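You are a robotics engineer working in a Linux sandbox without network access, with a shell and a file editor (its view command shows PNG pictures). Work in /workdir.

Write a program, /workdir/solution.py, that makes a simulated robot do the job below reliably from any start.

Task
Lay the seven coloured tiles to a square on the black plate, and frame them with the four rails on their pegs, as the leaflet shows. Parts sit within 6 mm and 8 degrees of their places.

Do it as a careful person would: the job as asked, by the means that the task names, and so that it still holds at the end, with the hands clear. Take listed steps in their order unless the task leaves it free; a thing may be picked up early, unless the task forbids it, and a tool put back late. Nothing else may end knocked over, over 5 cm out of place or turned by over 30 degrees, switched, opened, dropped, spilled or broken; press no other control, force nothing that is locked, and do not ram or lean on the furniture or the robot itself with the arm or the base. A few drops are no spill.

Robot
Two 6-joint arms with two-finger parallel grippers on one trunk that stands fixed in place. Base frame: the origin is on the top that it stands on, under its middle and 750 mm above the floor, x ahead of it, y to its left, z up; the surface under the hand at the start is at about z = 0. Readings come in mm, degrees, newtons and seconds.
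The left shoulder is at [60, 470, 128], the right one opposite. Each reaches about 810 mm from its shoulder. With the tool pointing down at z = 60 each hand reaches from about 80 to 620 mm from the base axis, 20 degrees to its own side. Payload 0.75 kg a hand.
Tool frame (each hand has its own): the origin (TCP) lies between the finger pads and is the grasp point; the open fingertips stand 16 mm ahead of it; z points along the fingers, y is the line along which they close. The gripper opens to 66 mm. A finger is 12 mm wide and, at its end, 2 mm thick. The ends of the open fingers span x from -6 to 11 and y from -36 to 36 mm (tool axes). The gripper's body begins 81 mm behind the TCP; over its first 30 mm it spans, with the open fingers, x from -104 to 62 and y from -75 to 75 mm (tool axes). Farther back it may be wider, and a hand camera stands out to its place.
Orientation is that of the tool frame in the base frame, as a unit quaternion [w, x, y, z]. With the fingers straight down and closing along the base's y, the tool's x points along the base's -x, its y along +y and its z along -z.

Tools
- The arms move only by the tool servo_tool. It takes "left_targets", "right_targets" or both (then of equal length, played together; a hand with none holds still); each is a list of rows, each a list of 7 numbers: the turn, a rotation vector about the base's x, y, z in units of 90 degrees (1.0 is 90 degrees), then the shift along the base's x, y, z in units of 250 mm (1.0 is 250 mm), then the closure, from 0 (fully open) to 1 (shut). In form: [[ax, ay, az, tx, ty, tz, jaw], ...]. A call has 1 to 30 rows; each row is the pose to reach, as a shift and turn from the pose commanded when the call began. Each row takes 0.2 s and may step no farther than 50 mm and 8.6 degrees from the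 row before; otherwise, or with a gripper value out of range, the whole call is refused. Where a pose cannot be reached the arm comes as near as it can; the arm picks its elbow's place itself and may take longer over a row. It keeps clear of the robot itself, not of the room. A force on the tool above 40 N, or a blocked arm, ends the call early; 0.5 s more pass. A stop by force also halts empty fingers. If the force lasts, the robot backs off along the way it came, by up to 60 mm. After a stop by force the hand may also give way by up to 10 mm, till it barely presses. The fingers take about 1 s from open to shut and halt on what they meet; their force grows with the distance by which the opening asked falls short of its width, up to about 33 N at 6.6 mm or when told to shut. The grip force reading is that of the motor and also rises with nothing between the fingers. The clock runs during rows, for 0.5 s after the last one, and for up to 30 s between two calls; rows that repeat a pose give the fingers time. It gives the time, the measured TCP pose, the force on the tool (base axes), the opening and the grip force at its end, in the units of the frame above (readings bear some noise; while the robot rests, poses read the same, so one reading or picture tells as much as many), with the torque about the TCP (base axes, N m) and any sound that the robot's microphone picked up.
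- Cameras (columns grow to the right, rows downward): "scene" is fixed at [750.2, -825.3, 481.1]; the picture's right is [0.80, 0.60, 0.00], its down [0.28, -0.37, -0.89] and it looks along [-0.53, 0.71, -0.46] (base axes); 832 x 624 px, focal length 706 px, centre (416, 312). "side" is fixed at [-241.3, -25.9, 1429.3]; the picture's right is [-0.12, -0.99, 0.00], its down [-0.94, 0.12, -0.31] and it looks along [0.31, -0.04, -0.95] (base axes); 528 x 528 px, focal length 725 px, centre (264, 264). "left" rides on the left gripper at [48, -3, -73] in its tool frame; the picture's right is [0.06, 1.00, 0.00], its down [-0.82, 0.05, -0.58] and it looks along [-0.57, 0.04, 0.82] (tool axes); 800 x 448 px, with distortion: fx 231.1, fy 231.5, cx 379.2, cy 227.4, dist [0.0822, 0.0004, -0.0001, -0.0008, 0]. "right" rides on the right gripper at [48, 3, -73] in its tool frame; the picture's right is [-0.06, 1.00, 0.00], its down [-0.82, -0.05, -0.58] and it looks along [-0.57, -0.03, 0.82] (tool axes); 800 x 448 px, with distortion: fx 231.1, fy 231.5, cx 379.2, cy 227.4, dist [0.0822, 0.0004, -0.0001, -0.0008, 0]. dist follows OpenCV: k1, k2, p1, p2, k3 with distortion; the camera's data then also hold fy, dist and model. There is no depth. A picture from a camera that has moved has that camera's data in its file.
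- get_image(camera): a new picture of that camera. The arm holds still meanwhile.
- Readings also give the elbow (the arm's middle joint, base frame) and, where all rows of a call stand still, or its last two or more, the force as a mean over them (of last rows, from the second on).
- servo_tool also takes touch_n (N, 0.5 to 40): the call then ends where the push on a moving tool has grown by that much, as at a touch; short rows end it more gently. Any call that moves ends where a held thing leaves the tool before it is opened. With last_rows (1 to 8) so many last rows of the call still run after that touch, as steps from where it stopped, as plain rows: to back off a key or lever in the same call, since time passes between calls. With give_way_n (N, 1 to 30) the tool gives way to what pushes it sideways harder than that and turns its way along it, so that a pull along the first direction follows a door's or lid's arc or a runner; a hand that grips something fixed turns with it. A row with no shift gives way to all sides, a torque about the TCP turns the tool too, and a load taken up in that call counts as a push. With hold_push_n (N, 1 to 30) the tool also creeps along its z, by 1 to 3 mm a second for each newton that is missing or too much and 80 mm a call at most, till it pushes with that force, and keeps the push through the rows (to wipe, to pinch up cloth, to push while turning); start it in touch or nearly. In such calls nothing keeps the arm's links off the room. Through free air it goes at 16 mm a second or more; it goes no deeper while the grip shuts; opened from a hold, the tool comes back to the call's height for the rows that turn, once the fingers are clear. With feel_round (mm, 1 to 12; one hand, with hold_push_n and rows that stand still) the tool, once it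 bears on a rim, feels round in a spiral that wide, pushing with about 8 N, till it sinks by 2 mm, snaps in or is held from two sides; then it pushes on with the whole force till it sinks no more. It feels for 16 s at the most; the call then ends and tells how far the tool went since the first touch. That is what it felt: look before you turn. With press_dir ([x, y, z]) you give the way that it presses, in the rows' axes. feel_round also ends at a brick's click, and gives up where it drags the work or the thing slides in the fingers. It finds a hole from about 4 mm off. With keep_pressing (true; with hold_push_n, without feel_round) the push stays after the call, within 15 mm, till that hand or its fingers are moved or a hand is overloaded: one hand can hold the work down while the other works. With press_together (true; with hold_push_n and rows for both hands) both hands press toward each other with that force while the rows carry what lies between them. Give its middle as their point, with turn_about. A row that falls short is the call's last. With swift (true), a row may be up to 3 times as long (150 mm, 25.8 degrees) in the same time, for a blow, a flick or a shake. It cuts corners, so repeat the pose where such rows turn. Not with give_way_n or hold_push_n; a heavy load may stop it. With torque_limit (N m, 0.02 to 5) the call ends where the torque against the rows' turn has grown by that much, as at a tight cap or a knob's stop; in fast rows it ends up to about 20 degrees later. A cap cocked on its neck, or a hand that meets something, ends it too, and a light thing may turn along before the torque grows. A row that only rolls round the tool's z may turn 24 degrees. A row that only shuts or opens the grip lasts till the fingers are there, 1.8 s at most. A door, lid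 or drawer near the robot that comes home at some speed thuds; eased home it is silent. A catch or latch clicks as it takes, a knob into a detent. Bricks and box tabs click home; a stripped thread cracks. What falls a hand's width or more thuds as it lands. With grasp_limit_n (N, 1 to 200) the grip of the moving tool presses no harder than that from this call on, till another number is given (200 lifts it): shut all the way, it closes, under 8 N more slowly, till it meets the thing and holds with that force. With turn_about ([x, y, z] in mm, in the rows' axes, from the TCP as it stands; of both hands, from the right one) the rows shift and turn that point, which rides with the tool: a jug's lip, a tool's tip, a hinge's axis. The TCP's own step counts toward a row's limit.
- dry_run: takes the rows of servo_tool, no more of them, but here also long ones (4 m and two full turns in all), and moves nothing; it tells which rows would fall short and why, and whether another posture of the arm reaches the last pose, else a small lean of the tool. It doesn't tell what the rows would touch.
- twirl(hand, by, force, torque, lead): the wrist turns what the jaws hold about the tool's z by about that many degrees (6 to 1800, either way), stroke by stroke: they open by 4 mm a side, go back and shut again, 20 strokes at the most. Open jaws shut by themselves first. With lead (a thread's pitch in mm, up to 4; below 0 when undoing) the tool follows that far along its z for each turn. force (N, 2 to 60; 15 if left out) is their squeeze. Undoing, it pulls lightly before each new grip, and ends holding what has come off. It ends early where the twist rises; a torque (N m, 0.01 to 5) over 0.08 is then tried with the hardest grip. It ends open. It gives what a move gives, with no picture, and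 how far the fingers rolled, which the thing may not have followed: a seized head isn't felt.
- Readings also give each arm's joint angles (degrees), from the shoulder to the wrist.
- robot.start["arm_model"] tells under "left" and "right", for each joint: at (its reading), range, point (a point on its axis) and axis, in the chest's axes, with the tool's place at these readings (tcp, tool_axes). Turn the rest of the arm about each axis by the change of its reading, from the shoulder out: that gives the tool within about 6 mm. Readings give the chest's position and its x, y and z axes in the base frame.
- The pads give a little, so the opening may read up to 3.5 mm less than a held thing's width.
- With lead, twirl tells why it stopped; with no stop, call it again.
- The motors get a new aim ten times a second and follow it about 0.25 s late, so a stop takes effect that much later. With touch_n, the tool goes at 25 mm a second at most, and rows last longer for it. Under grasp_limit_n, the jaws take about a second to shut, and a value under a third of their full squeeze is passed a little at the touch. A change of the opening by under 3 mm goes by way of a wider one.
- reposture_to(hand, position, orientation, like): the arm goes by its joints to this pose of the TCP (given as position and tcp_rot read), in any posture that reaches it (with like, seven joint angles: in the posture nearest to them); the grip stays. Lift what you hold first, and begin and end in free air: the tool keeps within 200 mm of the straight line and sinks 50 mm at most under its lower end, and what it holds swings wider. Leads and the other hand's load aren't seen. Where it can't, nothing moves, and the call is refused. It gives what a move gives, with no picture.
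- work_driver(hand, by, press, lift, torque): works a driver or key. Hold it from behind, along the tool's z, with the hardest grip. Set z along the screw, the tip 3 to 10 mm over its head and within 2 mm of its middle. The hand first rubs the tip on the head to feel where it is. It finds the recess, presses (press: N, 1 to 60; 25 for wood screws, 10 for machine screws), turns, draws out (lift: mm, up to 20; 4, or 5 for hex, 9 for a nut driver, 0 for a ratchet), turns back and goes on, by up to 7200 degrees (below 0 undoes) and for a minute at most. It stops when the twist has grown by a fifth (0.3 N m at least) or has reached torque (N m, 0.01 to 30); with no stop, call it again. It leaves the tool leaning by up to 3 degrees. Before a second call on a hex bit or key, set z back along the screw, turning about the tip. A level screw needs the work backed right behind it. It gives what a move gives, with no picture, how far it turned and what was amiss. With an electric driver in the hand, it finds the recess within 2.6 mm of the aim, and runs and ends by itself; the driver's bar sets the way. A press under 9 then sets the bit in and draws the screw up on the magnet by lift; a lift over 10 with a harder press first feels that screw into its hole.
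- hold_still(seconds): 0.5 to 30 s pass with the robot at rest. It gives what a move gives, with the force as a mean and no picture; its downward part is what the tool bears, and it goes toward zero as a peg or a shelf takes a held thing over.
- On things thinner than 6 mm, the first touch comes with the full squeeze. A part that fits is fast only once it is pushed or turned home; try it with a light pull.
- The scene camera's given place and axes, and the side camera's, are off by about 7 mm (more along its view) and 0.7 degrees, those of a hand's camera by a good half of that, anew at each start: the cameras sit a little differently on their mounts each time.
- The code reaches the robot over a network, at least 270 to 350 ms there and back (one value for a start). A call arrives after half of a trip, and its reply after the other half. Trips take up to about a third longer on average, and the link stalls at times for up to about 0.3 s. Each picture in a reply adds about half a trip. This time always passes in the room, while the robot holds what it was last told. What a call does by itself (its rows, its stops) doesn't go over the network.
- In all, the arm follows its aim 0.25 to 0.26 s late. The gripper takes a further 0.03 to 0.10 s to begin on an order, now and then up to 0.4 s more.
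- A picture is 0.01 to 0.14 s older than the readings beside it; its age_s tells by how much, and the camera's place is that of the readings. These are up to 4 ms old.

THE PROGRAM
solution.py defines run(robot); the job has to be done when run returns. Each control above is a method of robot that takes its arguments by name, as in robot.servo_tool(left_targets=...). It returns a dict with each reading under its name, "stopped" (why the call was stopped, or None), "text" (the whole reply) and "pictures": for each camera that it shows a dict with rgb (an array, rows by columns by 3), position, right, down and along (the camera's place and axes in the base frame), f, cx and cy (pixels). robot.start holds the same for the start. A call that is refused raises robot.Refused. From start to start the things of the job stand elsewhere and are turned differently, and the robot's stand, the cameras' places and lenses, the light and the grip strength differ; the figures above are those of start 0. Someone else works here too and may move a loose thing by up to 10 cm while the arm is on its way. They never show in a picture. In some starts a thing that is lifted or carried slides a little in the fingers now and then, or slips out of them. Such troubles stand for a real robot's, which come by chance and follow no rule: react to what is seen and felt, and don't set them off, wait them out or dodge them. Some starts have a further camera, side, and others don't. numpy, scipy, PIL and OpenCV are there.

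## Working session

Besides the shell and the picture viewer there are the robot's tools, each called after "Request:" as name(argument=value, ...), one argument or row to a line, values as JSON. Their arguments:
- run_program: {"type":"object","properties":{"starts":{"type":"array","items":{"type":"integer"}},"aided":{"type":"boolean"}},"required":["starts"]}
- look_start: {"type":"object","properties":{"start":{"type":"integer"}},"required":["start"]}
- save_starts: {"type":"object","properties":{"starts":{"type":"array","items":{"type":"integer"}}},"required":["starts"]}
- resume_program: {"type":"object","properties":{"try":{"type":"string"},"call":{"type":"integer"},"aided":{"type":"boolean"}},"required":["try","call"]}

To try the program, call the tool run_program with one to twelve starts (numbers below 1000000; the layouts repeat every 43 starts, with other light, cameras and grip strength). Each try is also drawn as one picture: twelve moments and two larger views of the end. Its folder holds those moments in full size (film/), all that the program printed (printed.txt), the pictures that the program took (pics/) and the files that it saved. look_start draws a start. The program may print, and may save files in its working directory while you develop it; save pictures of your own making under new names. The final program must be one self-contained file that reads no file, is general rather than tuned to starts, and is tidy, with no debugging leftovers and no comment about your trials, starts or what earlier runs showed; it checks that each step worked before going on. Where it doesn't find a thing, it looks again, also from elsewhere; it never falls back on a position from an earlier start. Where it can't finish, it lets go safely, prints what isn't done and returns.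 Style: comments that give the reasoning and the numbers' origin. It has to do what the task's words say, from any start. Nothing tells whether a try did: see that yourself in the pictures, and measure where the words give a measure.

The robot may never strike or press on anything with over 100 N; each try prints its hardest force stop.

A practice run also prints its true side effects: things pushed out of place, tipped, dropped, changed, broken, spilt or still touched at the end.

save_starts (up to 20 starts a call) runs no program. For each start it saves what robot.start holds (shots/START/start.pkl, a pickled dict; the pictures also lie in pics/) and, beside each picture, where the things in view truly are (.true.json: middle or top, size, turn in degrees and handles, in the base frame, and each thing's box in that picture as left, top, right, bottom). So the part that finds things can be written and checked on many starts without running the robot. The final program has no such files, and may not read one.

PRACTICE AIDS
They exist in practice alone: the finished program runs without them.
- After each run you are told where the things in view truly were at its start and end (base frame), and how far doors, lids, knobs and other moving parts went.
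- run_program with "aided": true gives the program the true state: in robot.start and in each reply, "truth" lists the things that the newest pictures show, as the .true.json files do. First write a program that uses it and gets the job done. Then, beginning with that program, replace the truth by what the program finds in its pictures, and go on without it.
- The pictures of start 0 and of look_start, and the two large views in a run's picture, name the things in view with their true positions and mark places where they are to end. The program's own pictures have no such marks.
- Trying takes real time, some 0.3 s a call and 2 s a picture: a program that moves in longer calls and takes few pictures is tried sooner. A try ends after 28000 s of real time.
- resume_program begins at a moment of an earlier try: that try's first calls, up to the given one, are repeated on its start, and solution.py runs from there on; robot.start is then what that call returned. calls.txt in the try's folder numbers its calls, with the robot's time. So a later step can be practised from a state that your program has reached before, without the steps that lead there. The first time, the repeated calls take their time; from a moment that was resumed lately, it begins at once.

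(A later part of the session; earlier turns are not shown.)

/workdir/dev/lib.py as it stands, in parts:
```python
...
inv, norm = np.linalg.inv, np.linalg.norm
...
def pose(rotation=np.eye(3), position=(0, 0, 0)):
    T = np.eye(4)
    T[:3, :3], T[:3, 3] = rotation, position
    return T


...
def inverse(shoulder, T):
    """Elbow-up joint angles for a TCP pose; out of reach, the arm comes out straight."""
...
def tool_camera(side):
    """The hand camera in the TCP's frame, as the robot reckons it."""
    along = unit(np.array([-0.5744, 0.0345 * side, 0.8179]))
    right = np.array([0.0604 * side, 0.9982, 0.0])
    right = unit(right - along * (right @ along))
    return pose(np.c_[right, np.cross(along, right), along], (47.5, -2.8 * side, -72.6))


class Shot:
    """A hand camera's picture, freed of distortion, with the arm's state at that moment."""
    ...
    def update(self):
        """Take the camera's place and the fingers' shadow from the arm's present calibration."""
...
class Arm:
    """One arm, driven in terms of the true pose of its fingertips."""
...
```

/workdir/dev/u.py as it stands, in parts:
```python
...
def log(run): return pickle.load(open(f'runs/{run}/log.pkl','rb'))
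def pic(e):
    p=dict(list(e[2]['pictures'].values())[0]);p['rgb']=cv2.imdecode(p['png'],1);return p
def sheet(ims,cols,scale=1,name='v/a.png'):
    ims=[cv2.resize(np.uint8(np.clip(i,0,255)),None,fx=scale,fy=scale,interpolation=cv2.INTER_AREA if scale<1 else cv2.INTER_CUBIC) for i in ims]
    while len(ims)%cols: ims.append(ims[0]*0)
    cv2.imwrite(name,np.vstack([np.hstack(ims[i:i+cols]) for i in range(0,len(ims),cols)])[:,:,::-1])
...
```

```bash
cd /workdir && cat src/p2_camera.py
```

```text
# ------------------------------------------------------------------ pictures
# The hand frame used throughout has the tool's axes, with its origin midway between
# the two fingertips' ends. Finger outline (x, y beyond the pad, z), measured in it:

TIP_HALF = 5.0
FINGER_EDGES = np.array([[[5.0, 1.6, 0], [12.0, 17.5, -35.6]],      # outer edge, camera side
                         [[5.0, 0, 0], [-5.0, 0, 0]],               # the tip's end
                         [[-5.0, 0, 0], [-25.1, 5.6, -55.6]]])      # inner edge, far side


def finger_edges(gap, side):
    return (FINGER_EDGES + (0, gap / 2, 0)) * (1, side, 1)


def tool_camera(side):
    """The hand camera in the TCP's frame, as the robot reckons it."""
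    along = unit(np.array([-0.5744, 0.0345 * side, 0.8179]))
    right = np.array([0.0604 * side, 0.9982, 0.0])
    right = unit(right - along * (right @ along))
    return pose(np.c_[right, np.cross(along, right), along], (47.5, -2.8 * side, -72.6))


class Shot:
    """A hand camera's picture, freed of distortion, with the arm's state at that moment."""

    def __init__(self, arm, picture, q):
        self.arm, self.q, self.gap = arm, q, arm.gap
        # The given centre counts from the picture's corner, OpenCV from the first pixel's middle.
        self.f, self.centre = picture["f"], np.array([picture["cx"], picture["cy"]]) - 0.5
        K = np.array([[self.f, 0, self.centre[0]], [0, self.f, self.centre[1]], [0, 0, 1]])
        lens = K.copy()
        lens[1, 1] = picture.get("fy", self.f)
        height, width = picture["rgb"].shape[:2]
        u, v = cv2.initUndistortRectifyMap(lens, np.array(picture.get("dist", np.zeros(5)), float),
                                           None, K, (width, height), cv2.CV_32FC1)
        self.rgb = cv2.remap(np.ascontiguousarray(picture["rgb"][..., :3], np.uint8), u, v, cv2.INTER_CUBIC)
        self.lit = ((u > 2) & (u < width - 3) & (v > 2) & (v < height - 3)).astype(np.uint8)
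        self.update()

    def update(self):
        """Take the camera's place and the fingers' shadow from the arm's present calibration."""
        self.hand = self.arm.hand_at(self.q)
        self.camera = self.hand @ self.arm.mount
        hidden = np.zeros_like(self.lit)
        for side in (-1, 1):
            e = self.pixels(apply(inv(self.arm.mount), finger_edges(self.gap, side)))
            # Past the measured edges the finger is taken as wide as the picture and as long.
            low = e[2, 0] + 6 * (e[2, 1] - e[2, 0])
            far = self.centre[0] + side * 2000
            outline = [e[0, 1], e[0, 0], e[1, 0], e[1, 1], low, (far, low[1]), (far, e[0, 1, 1])]
            cv2.fillPoly(hidden, [np.int32(outline)], 1)
        self.clear = self.lit & (1 - cv2.dilate(hidden, np.ones((7, 7), np.uint8)))

    def pixels(self, points):
        """Project points that are given in the camera's frame."""
        depth = points[..., 2:]
        return np.where(depth > 5, self.f * points[..., :2] / np.maximum(depth, 5) + self.centre, -999)

    def project(self, points):
        return self.pixels(apply(inv(self.camera), points))

    def colours(self, uv):
        uv = uv.astype(np.float32)
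        return cv2.remap(self.rgb.astype(np.float32), uv, None, cv2.INTER_LINEAR)

    def sees(self, uv):
        u, v = np.rint(uv[..., 0]).astype(int), np.rint(uv[..., 1]).astype(int)
        height, width = self.clear.shape
        return (self.clear[v.clip(0, height - 1), u.clip(0, width - 1)] > 0) & \
            (u >= 0) & (u < width) & (v >= 0) & (v < height)

    def planes(self, uv, n):
        """Normals of the planes through the lens and the image lines (point uv, normal n)."""
        return np.c_[n, -np.sum(n * (uv - self.centre), axis=1) / self.f]

    def trace(self, T, points, along, outward, reach, judge, masked=True):
        """Look for a body's edge across each of its points; T is the body in the camera's frame.

        judge(inner, outer) rates the colours on both sides of a candidate. Returns the
        indices of the points that found an edge, their planes, and how many were in view.
        """
        uv = self.pixels(apply(T, points))
        step = self.pixels(apply(T, points + 0.1 * along)) - uv
        n = unit(np.c_[step[:, 1], -step[:, 0]])
        n *= np.sign(np.sum(n * (self.pixels(apply(T, points + 0.1 * outward)) - uv), axis=1))[:, None]
        index = np.flatnonzero(self.sees(uv) if masked else uv[:, 0] > 0)
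        if not len(index):
            return index, np.zeros((0, 3)), 0
        uv, n = uv[index], n[index]
        s = np.arange(-reach - 3, reach + 3.1, 0.5)
        ray = uv[:, None] + s[:, None] * n[:, None]
        sideways = np.c_[n[:, 1], -n[:, 0]][:, None]
        profile = self.colours(np.vstack([ray - sideways, ray, ray + sideways]))
        profile = profile.reshape(3, len(uv), -1, 3).mean(axis=0)
        slope = norm(profile[:, 7:-3] - profile[:, 3:-7], axis=2)
        rating = judge(profile[:, :-10], profile[:, 10:])
        s, rows = s[5:-5], np.arange(len(uv))
        peak = (slope >= np.roll(slope, 1, axis=1)) & (slope >= np.roll(slope, -1, axis=1)) & (slope > 8)
        score = (np.sqrt(slope) * rating * peak / (1 + (s / (1.5 * reach)) ** 2))[:, 1:-1]
        best = score.argmax(axis=1) + 1
        a, b, c = (slope[rows, best + k] for k in (-1, 0, 1))
        found = uv + (s[best] + 0.25 * (a - c) / np.minimum(a - 2 * b + c, -1e-6))[:, None] * n
        good = (score.max(axis=1) > 0) & (rating[rows, best] > 0.3)
        if masked:
            good &= self.sees(found)
        return index[good], self.planes(found[good], n[good]), len(index)


def ramp(value, low, high):
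    return np.clip((value - low) / (high - low), 0, 1)


def fit_pose(T, sightings, prior, sigma, scale):
    """Move the body pose T until its points lie in the planes in which they were seen.

    A sighting is (shot, camera pose, body points, planes, weights). sigma says how far, in
    the body's axes, T may stray from the prior; scale is the miss in pixels that halves a
    point's say. Returns the pose, its information matrix and the misses in pixels.
    """
    for _ in range(5):
        rows, misses, weights = [np.zeros((0, 6))], [np.zeros(0)], [np.zeros(0)]
        for shot, camera, points, planes, weight in sightings:
            M = inv(camera) @ T
            seen = apply(M, points)
            gain = shot.f / np.maximum(seen[:, 2], 5)
            miss = np.sum(planes * seen, axis=1) * gain
            n = (planes * gain[:, None] - np.outer(miss * gain / shot.f, (0, 0, 1))) @ M[:3, :3]
            rows.append(np.c_[n, np.cross(points, n)])
            misses.append(miss)
            weights.append(weight / (1 + (miss / scale) ** 2))
        J, miss, w = np.vstack(rows), np.concatenate(misses), np.concatenate(weights)
        information = J.T @ (J * w[:, None]) / scale ** 2
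        pull = J.T @ (w * miss) / scale ** 2 + twist_of(inv(prior) @ T) / sigma ** 2
        T = T @ twist(-np.linalg.solve(information + np.diag(sigma ** -2.0), pull))
    return T, information, miss


def spread(xy, z, tilt, yaw):
    """Standard deviations of a pose, from mm and degrees."""
    return np.array([xy, xy, z, tilt * DEG, tilt * DEG, yaw * DEG])


def find_mount(shots, nominal):
    """The camera's pose in the hand frame, from the outlines of the dark fingers."""
    def judge(inner, outer):
        return ramp(outer.max(axis=-1) - inner.max(axis=-1), 25, 60) * (np.ptp(inner, axis=-1) < 45)

    T = prior = inv(nominal)
    for reach, scale in ((24, 8), (14, 4), (7, 2), (3, 0.7), (2, 0.4)):
        sightings, wanted = [], 0
        for shot in shots:
            for side in (-1, 1):
                outwards = ((1, 0, 0), (0, -side, 0), (0, -side, 0))
                for (a, b), last, outward in zip(finger_edges(shot.gap, side), (0.5, 0.85, 0.7), outwards):
                    points = a + np.linspace(0.15, last, 10)[:, None] * (b - a)
                    index, planes, count = shot.trace(T, points, unit(b - a), np.array(outward), reach, judge, False)
                    sightings.append((shot, np.eye(4), points[index], planes, np.ones(len(index))))
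                    wanted += count
        T, _, miss = fit_pose(T, sightings, prior, spread(4, 5, 0.35, 0.35), scale)
    if np.sum(abs(miss) < 1) < 0.4 * wanted:
        raise Trouble("the fingers are not where the hand camera should see them")
    return inv(T)
```

```bash
cd /workdir && cat src/p3_arm.py
```

```text
# ---------------------------------------------------------------------- arms

OPEN = 66.0
# Friction lets a joint rest up to this far from its command, to either side.
JOINT_PLAY = np.array([0.16, 0.85, 0.42, 0.2, 0.32, 0.28]) * DEG


class Arm:
    """One arm, driven in terms of the true pose of its fingertips."""

    def __init__(self, robot, name):
        self.robot, self.name = robot, name
        self.side = 1 if name == "left" else -1
        self.shoulder = np.array([60.0, 470.0 * self.side, 128.0])
        # The mean camera sits 5.6 mm farther from the tips than the data sheet has it.
        self.mount = flat(-2.0, 0, 0, -TCP_TO_TIP - 5.6) @ tool_camera(self.side)
        self.errors = np.zeros(15)      # 6 joint zeros, 3 of the foot's place, 6 of the tip's pose
        self.trim = np.eye(4)           # what is left over near the plate, in the base frame
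        self.bias = np.zeros(6)         # joint angles behind the camera's pose, less those read
        self.read(robot.start)
        self.command = forward(self.shoulder, self.q)
        self.jaw = 1 - min(self.gap / OPEN, 1.0)
        self.lag = np.array([-JOINT_PLAY, JOINT_PLAY])      # command less reading: going down, going up
        self.heading = np.zeros(6)                          # each joint's last direction

    def read(self, reply):
        angles = np.array(reply[self.name + "_joint angles"])[[0, 1, 3, 4, 5, 6]] * DEG
        self.q = angles * (-self.side, 1, 1, -self.side, 1, -self.side) + self.bias
        self.gap = reply[self.name + "_finger_gap"]
        self.force = np.array(reply[self.name + "_wrist_force"])

    def hand_at(self, q, errors=None):
        e, trim = (self.errors, self.trim) if errors is None else (errors, np.eye(4))
        return trim @ forward(self.shoulder + e[6:9], q + e[:6]) @ flat(2.0, 0, 0, TCP_TO_TIP) @ twist(e[9:])

    @property
    def hand(self):
        return self.hand_at(self.q)

    def joints_for(self, T):
        e = self.errors
        tcp = inv(self.trim) @ T @ inv(flat(2.0, 0, 0, TCP_TO_TIP) @ twist(e[9:]))
        return inverse(self.shoulder + e[6:9], tcp) - e[:6]

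    def reaches(self, T, spare=0.0):
        """spare is extra elbow bend to keep in hand, for corrections."""
        q = self.joints_for(T)
        return bool(np.all(q > JOINT_LOW + (0, 0, spare, 0, 0, 0)) and np.all(q < JOINT_HIGH))

    def rows(self, poses):
        return [[*map(float, turn_of(T[:3, :3] @ self.command[:3, :3].T) / (90 * DEG)),
                 *map(float, (T[:3, 3] - self.command[:3, 3]) / 250), float(self.jaw)] for T in poses]

    def send(self, aims, **options):
        """Command joint angles, cut into rows of a legal length. Returns why it stopped, if it did."""
        poses, last = [], self.command
        for q in aims:
            T = forward(self.shoulder, np.maximum(q, (-9, -9, 15 * DEG, -9, -9, -9)))
            shift, swing = T[:3, 3] - last[:3, 3], turn_of(T[:3, :3] @ last[:3, :3].T)
            count = int(max(norm(shift) / 49, norm(swing) / (8.4 * DEG))) + 1
            poses += [pose(turn(swing * k) @ last[:3, :3], last[:3, 3] + shift * k)
                      for k in np.arange(1, count + 1) / count]
            last = T
        for i in range(0, len(poses), 20):
            reply = self.robot.servo_tool(**{self.name + "_targets": self.rows(poses[i:i + 20])}, **options)
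            self.command = poses[i:i + 20][-1]
            self.read(reply)
            if reply["stopped"]:
                self.command = forward(self.shoulder, self.q + self.lag.mean(axis=0))
                return reply["stopped"]
        return None

    def follow(self, path, learn=True, **options):
        """Go through hand poses, leading each joint by the lag that it shows in its direction."""
        aims, start, q = [], self.q, self.q
        for T in path:
            q, before = self.joints_for(T), q
            self.heading = np.clip(self.heading + (q - before) / (0.04 * DEG), -1, 1)
            aims.append(q + self.lag[0] + (self.lag[1] - self.lag[0]) * (1 + self.heading) / 2)
        stopped = self.send(aims, **options)
        if learn and not stopped:
            # After a long way gravity has changed, which shifts both lags; after a short
            # one the miss tells about the lag in the direction just used.
            both = ramp(abs(q - start)[:3].max(), 2 * DEG, 8 * DEG)
            share = np.array([1 - self.heading, 1 + self.heading]) / 2
            self.lag = self.lag + (q - self.q) * np.maximum(share, both)
            play = np.clip((self.lag[1] - self.lag[0]) / 2, 0.3 * JOINT_PLAY, 1.5 * JOINT_PLAY)
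            self.lag = np.sum(self.lag * share, axis=0) + np.array([-1 - self.heading, 1 - self.heading]) * play
        return stopped

    def line(self, A, B, step):
        """Poses along the straight line from A to B, turning the way that the wrist can."""
        def split(T):
            yaw = yaw_of(T @ DOWN)
            w = T[:3, 3] - self.shoulder
            azimuth = np.arctan2(w[1], w[0])
            return np.r_[T[:3, 3], azimuth + wrap(yaw - azimuth),
                         turn_of((rot_z(yaw) @ DOWN[:3, :3]).T @ T[:3, :3])]
        a, b = split(A), split(B)
        count = int(max(norm((b - a)[:3]) / step, norm((b - a)[3:]) / (7 * DEG))) + 1
        return [pose(rot_z(v[3]) @ DOWN[:3, :3] @ turn(v[4:]), v[:3]) for v in np.linspace(a, b, count + 1)[1:]]

    def go(self, T, step=35.0, **options):
        return self.follow(self.line(self.hand, T, step), **options)

    def set_gap(self, gap, **options):
        self.jaw = float(np.clip(1 - gap / OPEN, 0, 1))
        self.send([inverse(self.shoulder, self.command)] * 2, **options)

    def look(self):
        picture = self.robot.get_image(camera=self.name)["pictures"][self.name]
        u, _, v = np.linalg.svd(np.array([picture["right"], picture["down"], picture["along"]]).T)
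        q = inverse(self.shoulder, pose(u @ v, picture["position"]) @ inv(tool_camera(self.side)))
        # The picture's pose is finer than the joint readings (0.1 deg), but has its own zero.
        self.bias = self.bias + 0.4 * (q - self.q)
        self.q = q
        return Shot(self, picture, q)
```

```bash
cd /workdir && cat src/p4_plate.py && cat dev/x2.py && cat dev/rec.py dev/u.py
```

```text
# ----------------------------------------------------------------- the plate
# Plate frame: origin under its middle, x away from the label, y to the left.

PLATE_HALF, PLATE_TOP = 100.0, 10.0
PEG_RADIUS, PEG_TOP = 4.0, 20.0
PEGS = np.array([(rot_z(k * np.pi / 2) @ (73.4, t, 0))[:2] for k in range(4) for t in (54.1, -35.9)])
PEG_GLINT = 17.8        # height of the middle of a peg's bright, bevelled head


class Grid:
    """Square cells on a level plane; rows run along x, columns along y."""

    def __init__(self, x0, x1, y0, y1, cell):
        self.origin, self.cell = np.array([x0, y0], float), cell
        self.points = np.stack(np.meshgrid(np.arange(x0, x1, cell), np.arange(y0, y1, cell), indexing="ij"), -1)
        self.shape = self.points.shape[:2]

    def view(self, shot, z):
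        """The picture as it falls on the plane at height z, and where it shows that plane."""
        uv = shot.project(np.dstack([self.points, np.full(self.shape, z)]))
        return shot.colours(uv), shot.sees(uv)

    def mask(self, polygon):
        image = np.zeros(self.shape, np.uint8)
        corners = np.int32(np.rint((polygon - self.origin)[:, ::-1] / self.cell * 16))
        return cv2.fillConvexPoly(image, corners, 1, shift=4) > 0

    def match(self, evidence, polygon, rim, yaws):
        """Best (score, x, y, yaw) of a shape with evidence of +1 inside and -1 on a rim round it."""
        size = int((norm(polygon, axis=1).max() + 2 * rim) / self.cell) + 1
        offsets = np.stack(np.mgrid[-size:size + 1, -size:size + 1], -1) * self.cell
        best = (-np.inf, 0, 0, 0)
        for yaw in yaws:
            beyond = outside(offsets, polygon @ rot_z(yaw)[:2, :2].T)
            inner, ring = beyond < 0, (beyond > 0.25 * rim) & (beyond < rim)
            kernel = np.float32(0.6 * inner / inner.sum() - 0.4 * ring / ring.sum())
            score = cv2.filter2D(np.float32(evidence), -1, kernel, borderType=cv2.BORDER_CONSTANT)
            i = np.unravel_index(score.argmax(), self.shape)
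            best = max(best, (score[i], *self.points[i], yaw))
        return best


def plate_like(rgb):
    """Dark and without hue; the rails' board is bluer and lighter."""
    top = rgb.max(axis=-1)
    return ramp(top, 165, 140) * ramp(np.ptp(rgb, axis=-1) / (top + 15), 0.3, 0.22)


def spot_plate(shots):
    """The plate's rough pose and how well it matches, from pictures of any part of it."""
    grid = Grid(80, 540, -300, 320, 5.0)
    votes, views = np.zeros(grid.shape), np.zeros(grid.shape)
    for shot in shots:
        rgb, seen = grid.view(shot, PLATE_TOP)
        votes += seen * (2 * plate_like(rgb) - 1)
        views += seen
    square = box(-PLATE_HALF, PLATE_HALF, -PLATE_HALF, PLATE_HALF)
    score, x, y, yaw = grid.match(votes / np.maximum(views, 1), square, 24, np.arange(-45, 45, 3) * DEG)
    return flat(x, y, yaw), score


def plate_edges(shot, T, reach):
    def judge(inner, outer):
        warmer = (outer - inner) @ (1.0, 0.5, -0.5)
        return ramp(warmer, 15, 50) * (np.ptp(inner, axis=-1) < 50)

    M = inv(shot.camera) @ T
    eye, parts = inv(M)[:3, 3], []
    for k in range(4):
        R = rot_z(k * np.pi / 2)
        t = np.arange(-94.0, 95, 4)
        t = t[abs(t) > (45 if k == 2 else -1)]          # the label lies along the near edge
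        z = 0 if eye @ R[:, 0] > PLATE_HALF else PLATE_TOP
        points = np.c_[np.full(len(t), PLATE_HALF), t, np.full(len(t), z)] @ R.T
        index, planes, _ = shot.trace(M, points, R[:, 1], R[:, 0], reach, judge)
        parts.append((shot, shot.camera, points[index], planes, np.full(len(index), 0.3)))
    return parts


def plate_pegs(shot, T, reach, bare):
    """Sightings of the pegs' heads: bright blobs of the expected size."""
    circle = PEG_RADIUS * np.array([rot_z(a)[:, 0] for a in np.arange(12) * 30 * DEG])
    points, planes = [], []
    for peg in at_height(PEGS[bare], PEG_GLINT):
        ring = shot.project(apply(T, peg + circle))
        if not shot.sees(ring).all():
            continue
        middle = ring.mean(axis=0)
        half = int(abs(ring - middle).max() + reach)
        red = cv2.getRectSubPix(shot.rgb, (2 * half + 1, 2 * half + 1), tuple(middle))[..., 0].astype(np.float32)
        ground = np.percentile(red, 35)
        bright = red[red > ground + 30]
        if len(bright) < 5:
            continue
        fine = cv2.resize(red, None, fx=4, fy=4)
        _, _, stats, centres = cv2.connectedComponentsWithStats(
            np.uint8(fine > 0.6 * ground + 0.4 * np.percentile(bright, 40)))
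        area = 16 * cv2.contourArea(np.float32(ring))
        for (x, y, w, h, size), centre in zip(stats[1:], centres[1:]):
            if 0.5 < size / area < 1.7 and min(x, y) > 0 and max(x + w, y + h) < len(fine):
                uv = shot.project(apply(T, peg)) + (centre + 0.5) / 4 - 0.5 - half
                points += [peg, peg]
                planes.append(shot.planes(np.array([uv, uv]), np.eye(2)))
                break
    return [(shot, shot.camera, np.array(points), np.vstack(planes), np.full(len(points), 2.0))] if points else []


def fit_plate(shot, prior, sigma, reaches, bare=slice(None)):
    """The plate's pose as this picture has it, that pose's information, and the number of good sightings."""
    T = prior
    for reach in reaches:
        sightings = plate_edges(shot, T, reach) + (plate_pegs(shot, T, reach + 3, bare) if reach < 7 else [])
        T, information, miss = fit_pose(T, sightings, prior, sigma, max(0.6, reach / 4))
    return T, information, int(np.sum(abs(miss) < 1))


def calibrate(arms, views, plate):
    """Fit the arms' errors and the plate's pose to views of it: (shot, plate in camera, information)."""
    # One sigma of each error, as far as the task's text gives them; and of a single reading.
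    likely = np.r_[np.array([1.5, 0.5, 0.5, 3.5, 1.5, 3.5]) * DEG, 4, 4, 4, spread(2, 2, 0.3, 0.3)]
    jitter = np.diag(spread(0.6, 0.6, 0.15, 0.15) ** 2)
    roots = [np.linalg.cholesky(inv(inv(information + 1e-6 * np.eye(6)) + jitter)).T for _, _, information in views]

    def misses(x):
        errors = dict(zip(arms, x[3:].reshape(len(arms), -1) * likely))
        place = plate @ flat(x[0], x[1], x[2] * DEG)
        parts = [root @ twist_of(inv(shot.arm.hand_at(shot.q, errors[shot.arm]) @ shot.arm.mount @ seen) @ place)
                 for (shot, seen, _), root in zip(views, roots)]
        return np.concatenate(parts + [x[3:]])

    x = np.concatenate([np.zeros(3)] + [arm.errors / likely for arm in arms])
    x = least_squares(misses, x, loss="soft_l1", f_scale=2.0, max_nfev=20).x
    for arm, errors in zip(arms, x[3:].reshape(len(arms), -1) * likely):
        arm.errors, arm.trim = errors, np.eye(4)
    return plate @ flat(x[0], x[1], x[2] * DEG), misses(x)[:6 * len(views)].reshape(-1, 6)

def view_pose(target, yaw, pitch, roll, distance):
    T = hand_pose((0, 0, 0), yaw, pitch, roll)
    return moved(T, target - apply(T, (45.0, 0, -94) + distance * np.array([-0.17, 0, 0.985])))

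def run(robot):
    arms = [Arm(robot, n) for n in ("left", "right")]
    park = lambda a: hand_pose((270, 440 * a.side, 210), -45 * DEG * a.side)
    for a in arms: a.go(park(a))
    survey = {}; KEEP['tags'] = tags = {}
    for a in arms:
        s = a.side
        shots = []
        for y, pitch in ((480, 0), (360, 0), (240, 0), (120, 0), (100, 24)):
            a.go(hand_pose((290, y * s, 205 - pitch * 1.2), -90 * DEG * s, pitch * DEG)); shots.append(a.look()); tags[len(REC.log) - 1] = 'survey'
        a.go(hand_pose((200, 260 * s, 160), -90 * DEG * s, -20 * DEG)); a.set_gap(16); extra = [a.look()]; a.set_gap(OPEN)
        m0 = a.mount; a.mount = find_mount(shots + extra, a.mount); note(a.name, 'mount', twist_of(a.mount @ inv(m0)) / [1, 1, 1, DEG, DEG, DEG])
        for sh in shots: sh.update()
        survey[a] = shots; a.go(park(a))
    plate, score = spot_plate(survey[arms[0]][2:] + survey[arms[1]][2:]); note('plate', plate[:2, 3], yaw_of(plate) / DEG, float(score))
    views = []
    for a in arms:
        s = a.side
        w = plate[:3, 3] - a.shoulder; az = np.arctan2(w[1], w[0])
        for yaw, pitch, roll, dist in ((0, 15, 0, 290), (55, 10, 20, 260), (-55, 10, -20, 260), (100, -10, 25, 230), (-100, -10, -25, 230), (25, 10, 0, 190)):
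            T = view_pose(plate[:3, 3], az + yaw * DEG, pitch * DEG, roll * DEG, dist)
            k = 0
            while not a.reaches(T, 10 * DEG) or T[0, 3] > plate[0, 3] + 10:
                T = moved(T, -5 * unit(w * (1, 1, 0))); k += 1
                if k > 40: break
            if k > 40: note('skip', yaw); continue
            r = a.go(T); sh = a.look()
            known = sum(v[0].arm is a for v in views) >= 2
            guess = plate if known else spot_plate([sh])[0]
            P, info, n = fit_plate(sh, guess, spread(15, 15, 5, 5), (10, 6, 3, 2) if known else (24, 14, 8, 5, 3, 2))
            note(a.name, yaw, k, r, 'miss', a.hand[:3, 3] - T[:3, 3], 'n', n, twist_of(inv(plate) @ P) / [1, 1, 1, DEG, DEG, DEG])
            if n > 50:
                views.append((sh, inv(sh.camera) @ P, info))
                plate, res = calibrate(arms, views, plate)
        a.go(park(a))
    note('plate', plate[:2, 3], yaw_of(plate) / DEG, 'res', np.sqrt((res ** 2).mean(0)))
    for a in arms: note(a.name, a.errors / np.r_[[DEG] * 6, [1] * 6, [DEG] * 3], 'lag', a.lag.ravel() / DEG)
    KEEP.update(plate=plate, errors=[a.errors for a in arms], mounts=[a.mount for a in arms], arms=[{k: v for k, v in a.__dict__.items() if k != 'robot'} for a in arms])

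    rng = np.random.default_rng(0)
    things = {}
    for e in REC.log:
        t = e[2].get('truth') or []
        for x in (t['things'] if isinstance(t, dict) else t):
            if 'tile' in x['name'] or x['name'] == 'frame rail': things[tuple(x['centre'])] = x
    KEEP['hover'] = []; KEEP['err'] = err = []
    for a in arms:
        w = plate[:3, 3] - a.shoulder; az = np.arctan2(w[1], w[0])
        p = plate[:3, 3] - unit(w * (1, 1, 0)) * 40 + (0, 0, PLATE_TOP)
        T0 = hand_pose(p, az + 30 * DEG)
        if a.reaches(raised(T0, 50), 8 * DEG):
            def step(tag, T, **k):
                r = a.go(T, **k); err.append((a.name, tag, a.hand[:3, 3] - T[:3, 3], turn_of(a.hand[:3, :3] @ T[:3, :3].T) / DEG, a.force, r, a.lag / DEG, a.heading))
            step('far', raised(T0, 90)); step('high', raised(T0, 45), step=15); a.look(); tags[len(REC.log) - 1] = 'p45'
            T = raised(T0, 8); step('down', T, step=8)
            for i in range(2): step(f'down{i}', T)
            a.read(robot.hold_still(seconds=2)); err.append((a.name, 'hold', a.hand[:3, 3] - T[:3, 3], np.zeros(3), a.force, None, a.lag / DEG, a.heading))
            for j in range(3):
                T = moved(T, np.r_[rng.uniform(-3, 3, 2), 0])
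                for i in range(3): step(f'side{i}', T)
            for z in (2, -1, -3, -6): step(f'z{z}', raised(T, z - 8), step=3, learn=z > 0)
            a.look(); tags[len(REC.log) - 1] = 'touch'
            T = raised(T, -9); step('z-1b', T, learn=False)
            for i in range(2): T = moved(T, (8, 0, 0)); step(f'slide{i}', T, step=3, learn=False)
            step('up', raised(T, 70), step=15)
        for c, x in sorted(things.items(), key=lambda i: abs(i[0][1])):
            if c[1] * a.side < 0 or c[0] > plate[0, 3] + 130 or np.hypot(c[0], c[1]) < 150 or norm(np.array(c[:2]) - a.shoulder[:2]) < 220: continue
            if x['name'] == 'frame rail' and c[0] > plate[0, 3] + 60 and x['tilt'] == 0: continue
            w = np.array(c) - a.shoulder
            T = hand_pose(np.array(c) + (0, 0, 55), np.arctan2(w[1], w[0]) * 0.5 + (0 if c[0] < 380 else -60 * DEG * a.side))
            T = moved(T, -T[:3, 0] * 20)
            if not a.reaches(T, 5 * DEG): continue
            a.go(T, step=45); a.look(); tags[len(REC.log) - 1] = 'hover'; KEEP['hover'].append((len(REC.log) - 1, x))
        a.go(raised(a.hand, 60), step=45)
        if a is arms[0]: a.go(park(a), step=45)


# ---- development only: record every reply
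import pickle, time, traceback
class Recorder:
    def __init__(s, robot):
        s._r = robot; s.start = robot.start; s.Refused = robot.Refused; s.log = [('start', {}, robot.start)]
    def __getattr__(s, name):
        f = getattr(s._r, name)
        def call(**k):
            r = f(**k)
            keep = {a: b for a, b in r.items() if a != 'text' or name == 'dry_run' or r.get('stopped')}
            if name == 'get_image':
                p = dict(r['pictures'][k['camera']]); p['png'] = cv2.imencode('.png', p.pop('rgb'), [cv2.IMWRITE_PNG_COMPRESSION, 1])[1]
                keep['pictures'] = {k['camera']: p}
            s.log.append((name, k, keep))
            return r
        return call
NOTES = []
def note(*a):
    NOTES.append(f'[{len(REC.log) - 1}] ' + ' '.join(str(np.round(x, 2)) if isinstance(x, (float, np.ndarray)) else str(x) for x in a))
KEEP = {}
_run = run
def run(robot):
    global REC
    np.set_printoptions(precision=2, suppress=True, linewidth=200)
    REC = Recorder(robot); t = time.time(); c = time.process_time()
    try:
        _run(REC)
    except Exception:
        note(traceback.format_exc()); print('CRASH', traceback.format_exc()[-300:])
    finally:
        note('real', time.time() - t, 'cpu', time.process_time() - c)
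        pickle.dump(REC.log, open('log.pkl', 'wb')); open('notes.txt', 'w').write('\n'.join(NOTES) + '\n')
        pickle.dump(KEEP, open('keep.pkl', 'wb'))
import sys,pickle,glob; sys.path.insert(0,'dev')
from lib import *
np.set_printoptions(precision=2,suppress=True,linewidth=200)
def log(run): return pickle.load(open(f'runs/{run}/log.pkl','rb'))
def pic(e):
    p=dict(list(e[2]['pictures'].values())[0]);p['rgb']=cv2.imdecode(p['png'],1);return p
def sheet(ims,cols,scale=1,name='v/a.png'):
    ims=[cv2.resize(np.uint8(np.clip(i,0,255)),None,fx=scale,fy=scale,interpolation=cv2.INTER_AREA if scale<1 else cv2.INTER_CUBIC) for i in ims]
    while len(ims)%cols: ims.append(ims[0]*0)
    cv2.imwrite(name,np.vstack([np.hstack(ims[i:i+cols]) for i in range(0,len(ims),cols)])[:,:,::-1])
def joints(L,name):
    """(call, commanded q, read q, rows) per servo call of one arm"""
    side=1 if name=='left' else -1;sh=np.array([60,470*side,128.])
    rq=lambda r:np.array(r[name+'_joint angles'])[[0,1,3,4,5,6]]*DEG*(-side,1,1,-side,1,-side)
    C=forward(sh,rq(L[0][2]));out=[]
    for i,e in enumerate(L):
        if e[0]=='servo_tool' and name+'_targets' in e[1]:
            Ts=[pose(turn(np.array(r[:3])*90*DEG)@C[:3,:3],C[:3,3]+np.array(r[3:6])*250) for r in e[1][name+'_targets']];C=Ts[-1]
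            out.append((i,inverse(sh,C)/DEG,rq(e[2])/DEG,np.array([inverse(sh,T) for T in Ts])/DEG,e[2]))
    return out
```

View /workdir/start0/pics/000_scene.png

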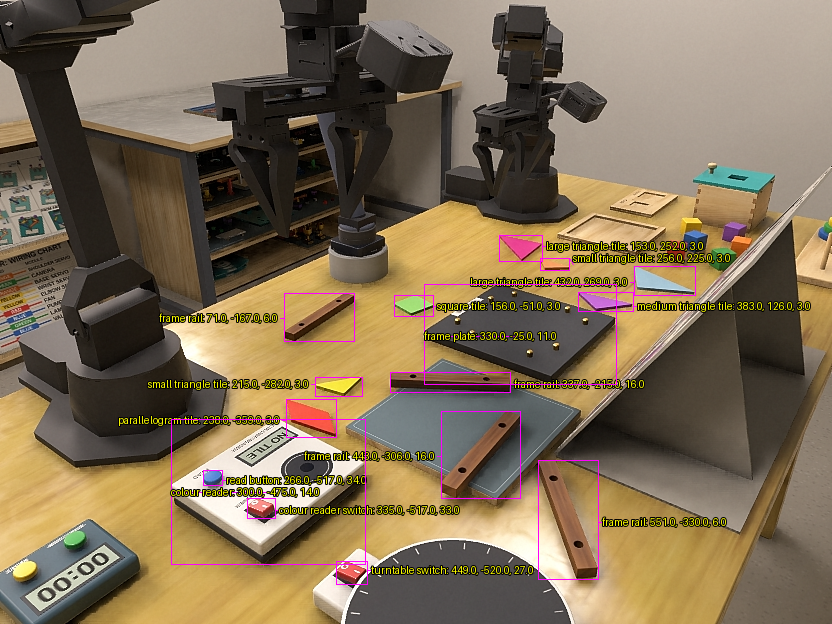

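```bash
cd /workdir && cat tab.py && ls shots/0 shots/0/pics runs/012_start9 && cat shots/0/pics/*side.true.json | python3 -c "
import json,sys
d=json.load(sys.stdin)
for t in (d['things'] if isinstance(d,dict) else d): print({k:v for k,v in t.items() if k!='box'})" && cat dev/x3.py
```

```text
import json,pickle,os,sys
for s in sorted(map(int,os.listdir('shots'))):
    t=json.load(open(f'shots/{s}/pics/000_scene.true.json'))['things']
    d=pickle.load(open(f'shots/{s}/start.pkl','rb'))
    o=[]
    for x in t:
        if 'size' in x and 'reader' not in x['name']:
            n=x['name'].replace('frame ','').replace(' tile','').replace(' triangle','')[:3]
            o.append(f"{n}({x['centre'][0]:.0f},{x['centre'][1]:.0f},{x['centre'][2]:.0f}|{x['yaw']:.0f}{'T' if x['tilt'] else ''})")
    print(s,' '.join(o),list(d['pictures']),d['pictures']['scene']['position'])
runs/012_start9:
calls.txt
film
film.png
keep.pkl
log.pkl
notes.txt
pics
printed.txt
solution.py

shots/0:
pics
start.pkl

shots/0/pics:
000_left.json
000_left.png
000_left.true.json
000_right.json
000_right.png
000_right.true.json
000_scene.json
000_scene.png
000_scene.true.json
000_side.json
000_side.png
000_side.true.json
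{'name': 'frame rail', 'centre': [71.0, -167.0, 6.0], 'size': [146.0, 18.0, 12.0], 'yaw': 96.0, 'tilt': 0, 'foot_top_z': [0.0, 12.0]}
{'name': 'frame rail', 'centre': [337.0, -215.0, 16.0], 'size': [146.0, 18.0, 12.0], 'yaw': -147.0, 'tilt': 0, 'foot_top_z': [10.0, 22.0]}
{'name': 'frame rail', 'centre': [443.0, -306.0, 16.0], 'size': [146.0, 18.0, 12.0], 'yaw': 94.0, 'tilt': 0, 'foot_top_z': [10.0, 22.0]}
{'name': 'frame rail', 'centre': [551.0, -330.0, 6.0], 'size': [146.0, 18.0, 12.0], 'yaw': 132.0, 'tilt': 0, 'foot_top_z': [0.0, 12.0]}
{'name': 'large triangle tile', 'centre': [153.0, 252.0, 3.0], 'size': [89.0, 98.0, 5.0], 'yaw': 89.0, 'tilt': 0, 'foot_top_z': [0.0, 5.0]}
{'name': 'large triangle tile', 'centre': [432.0, 269.0, 3.0], 'size': [89.0, 98.0, 5.0], 'yaw': -72.0, 'tilt': 0, 'foot_top_z': [0.0, 5.0]}
{'name': 'small triangle tile', 'centre': [215.0, -282.0, 3.0], 'size': [49.0, 44.0, 5.0], 'yaw': -86.0, 'tilt': 0, 'foot_top_z': [0.0, 5.0]}
{'name': 'small triangle tile', 'centre': [256.0, 225.0, 3.0], 'size': [44.0, 49.0, 5.0], 'yaw': 123.0, 'tilt': 0, 'foot_top_z': [0.0, 5.0]}
{'name': 'parallelogram tile', 'centre': [238.0, -359.0, 3.0], 'size': [35.0, 97.0, 5.0], 'yaw': -87.0, 'tilt': 0, 'foot_top_z': [0.0, 5.0]}
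{'name': 'medium triangle tile', 'centre': [383.0, 126.0, 3.0], 'size': [49.0, 88.0, 5.0], 'yaw': -90.0, 'tilt': 0, 'foot_top_z': [0.0, 5.0]}
{'name': 'square tile', 'centre': [156.0, -51.0, 3.0], 'size': [45.0, 45.0, 5.0], 'yaw': 166.0, 'tilt': 0, 'foot_top_z': [0.0, 5.0]}
{'name': 'frame plate', 'centre': [330.0, -25.0, 11.0], 'size': [200.0, 200.0, 22.0], 'yaw': -90.0, 'tilt': 0, 'foot_top_z': [0.0, 22.0]}
{'name': 'colour reader switch', 'centre': [335.0, -517.0, 33.0], 'handles': [[334.0, -517.0, 36.0]], 'moves': 'turns', 'axis': [0.0, 1.0, 0.0], 'pivot': [335.0, -517.0, 31.0], 'now': -12.0, 'shut_open': [-12.0, 12.0]}
{'name': 'turntable switch', 'centre': [449.0, -520.0, 27.0], 'handles': [[448.0, -520.0, 30.0]], 'moves': 'turns', 'axis': [0.0, 1.0, 0.0], 'pivot': [449.0, -520.0, 25.0], 'now': -12.0, 'shut_open': [-12.0, 12.0]}
{'name': 'read button', 'centre': [266.0, -517.0, 34.0], 'handles': [[266.0, -517.0, 36.0]], 'moves': 'slides', 'axis': [0.0, 0.0, -1.0], 'now': -0.0, 'shut_open': [0.0, 3.0]}
{'name': 'colour reader', 'centre': [300.0, -475.0, 14.0], 'size': [140.0, 130.0, 28.0], 'yaw': -90.0, 'tilt': 0, 'foot_top_z': [0.0, 28.0]}

def run(robot):
    arms = [Arm(robot, n) for n in ("left", "right")]
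    rng = np.random.default_rng(0); KEEP['rep'] = out = []
    def both(aims):
        k = {}
        for a, A in zip(arms, aims):
            Ts = [forward(a.shoulder, q) for q in A]; k[a.name + '_targets'] = a.rows(Ts); a.command = Ts[-1]
        r = robot.servo_tool(**k)
        for a in arms: a.read(r)
        return r
    for a in arms: a.go(hand_pose((300, 440 * a.side, 200), -30 * DEG * a.side), step=45)
    lat = np.array([1.0, 0, 0, 1.5, 0, 1.5]) * DEG; ver = np.array([0, 1.5, 1.5, 0, -3, 0]) * DEG
    V = {'v1': [(1, 1), (0, 1.0), (0, 1), (0, 0)],
         'v2': [(1, 1), (0.3, 1), (0, 1), (0, .3), (0, 0)],
         'v3': [(1, 1), (0.3, 1), (0, 1), (0, .55), (0, .2), (0, 0)],
         'all': [(1, 1), (1, 1), (.3, .3), (0, 0)],
         'big': [(1, 1), (0.5, 1.7), (0, 1.7), (0, 1), (0, .4), (0, 0)],
         'slow': [(1, 1), (.5, 1.3), (0, 1.3), (0, 1.05), (0, .8), (0, .6), (0, .4), (0, .2), (0, 0)]}
    for r in (550, 400):
        q0 = []
        for a in arms:
            az = -35 * DEG * a.side
            T = hand_pose(a.shoulder * (1, 1, 0) + (r * np.cos(az) - (r > 500) * 0, r * np.sin(az), 60), az - 10 * DEG * a.side)
            az = -58 * DEG * a.side if r > 500 and a.side > 0 else az
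            if r > 500 and a.side < 0: az = 0.0
            T = hand_pose(a.shoulder * (1, 1, 0) + (r * np.cos(az), r * np.sin(az), 75), az - 10 * DEG * a.side)
            a.go(raised(T, 60), step=45); a.go(T); q0.append(inverse(a.shoulder, a.command))
        for name, shape in V.items():
            for i in range(6):
                qs = [q + rng.uniform(-.4, .4, 6) * DEG for q in q0]
                both([[q - l * lat - v * ver for l, v in shape] for q in qs])
                for a, q in zip(arms, qs): out.append((r, name, a.name, q, a.q, forward(a.shoulder, a.q)[:3, 3] - forward(a.shoulder, q)[:3, 3]))
```

```bash
cd /workdir && cat > dev/d0.py <<'EOF'
from u import *
class FakeRobot:
    def __init__(s,L): s.start=L[0][2]
def load(run):
    L=log(run);K=pickle.load(open(f'runs/{run}/keep.pkl','rb'))
    arms={}
    for d in K['arms']:
        a=Arm(FakeRobot(L),d['name']);a.__dict__.update({k:v for k,v in d.items() if k in('mount','errors','trim','bias')});arms[a.name]=a
    return L,K,arms
def shot(L,arms,i):
    e=L[i];a=arms[e[1]['camera']];p=pic(e)
    for j in range(i,-1,-1):
        if a.name+'_finger_gap' in L[j][2]: a.gap=L[j][2][a.name+'_finger_gap'];break
    u,_,v=np.linalg.svd(np.array([p['right'],p['down'],p['along']]).T)
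    q=inverse(a.shoulder,pose(u@v,p['position'])@inv(tool_camera(a.side)))
    return Shot(a,p,q)
RUNS=['012_start%d'%s for s in (9,16,36,45,29,14,23,6,24,13,42,18)]+['011_start10']
EOF
cat > dev/d1.py <<'EOF'
from d0 import *
ims=[]
for run in ('012_start36','012_start29'):
    L,K,arms=load(run)
    for i,t in K['tags'].items():
        if t=='survey': ims.append(shot(L,arms,i).rgb)
sheet([ims[i] for i in (1,3,4,6,8,9,11,13,14,16,18,19)],3,0.6)
EOF
python3 dev/d1.py
```

```text
(no output)
```

View /workdir/v/a.png

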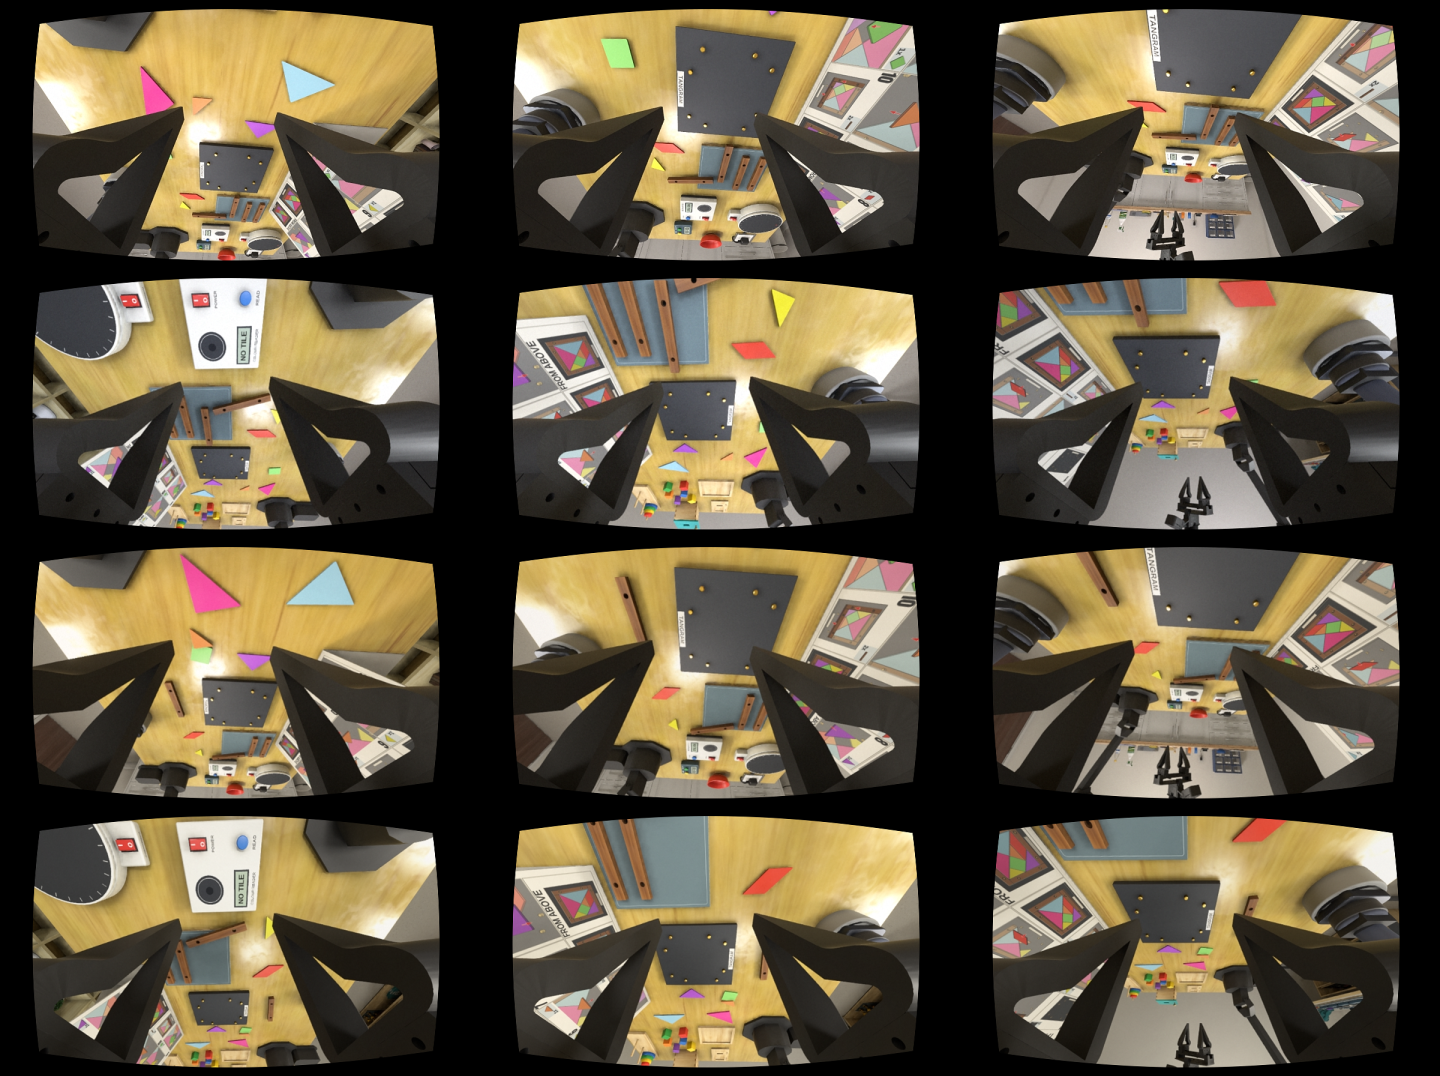

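```bash
cd /workdir && cat > dev/d2.py <<'EOF'
from d0 import *
ims=[]
for run in ('012_start36','012_start29','012_start23','012_start6'):
    L,K,arms=load(run)
    for i,x in K['hover'][:6]:
        ims.append(shot(L,arms,i).rgb[20:320,200:560])
sheet(ims[:20],4,1)
EOF
python3 dev/d2.py
```

```text
(no output)
```

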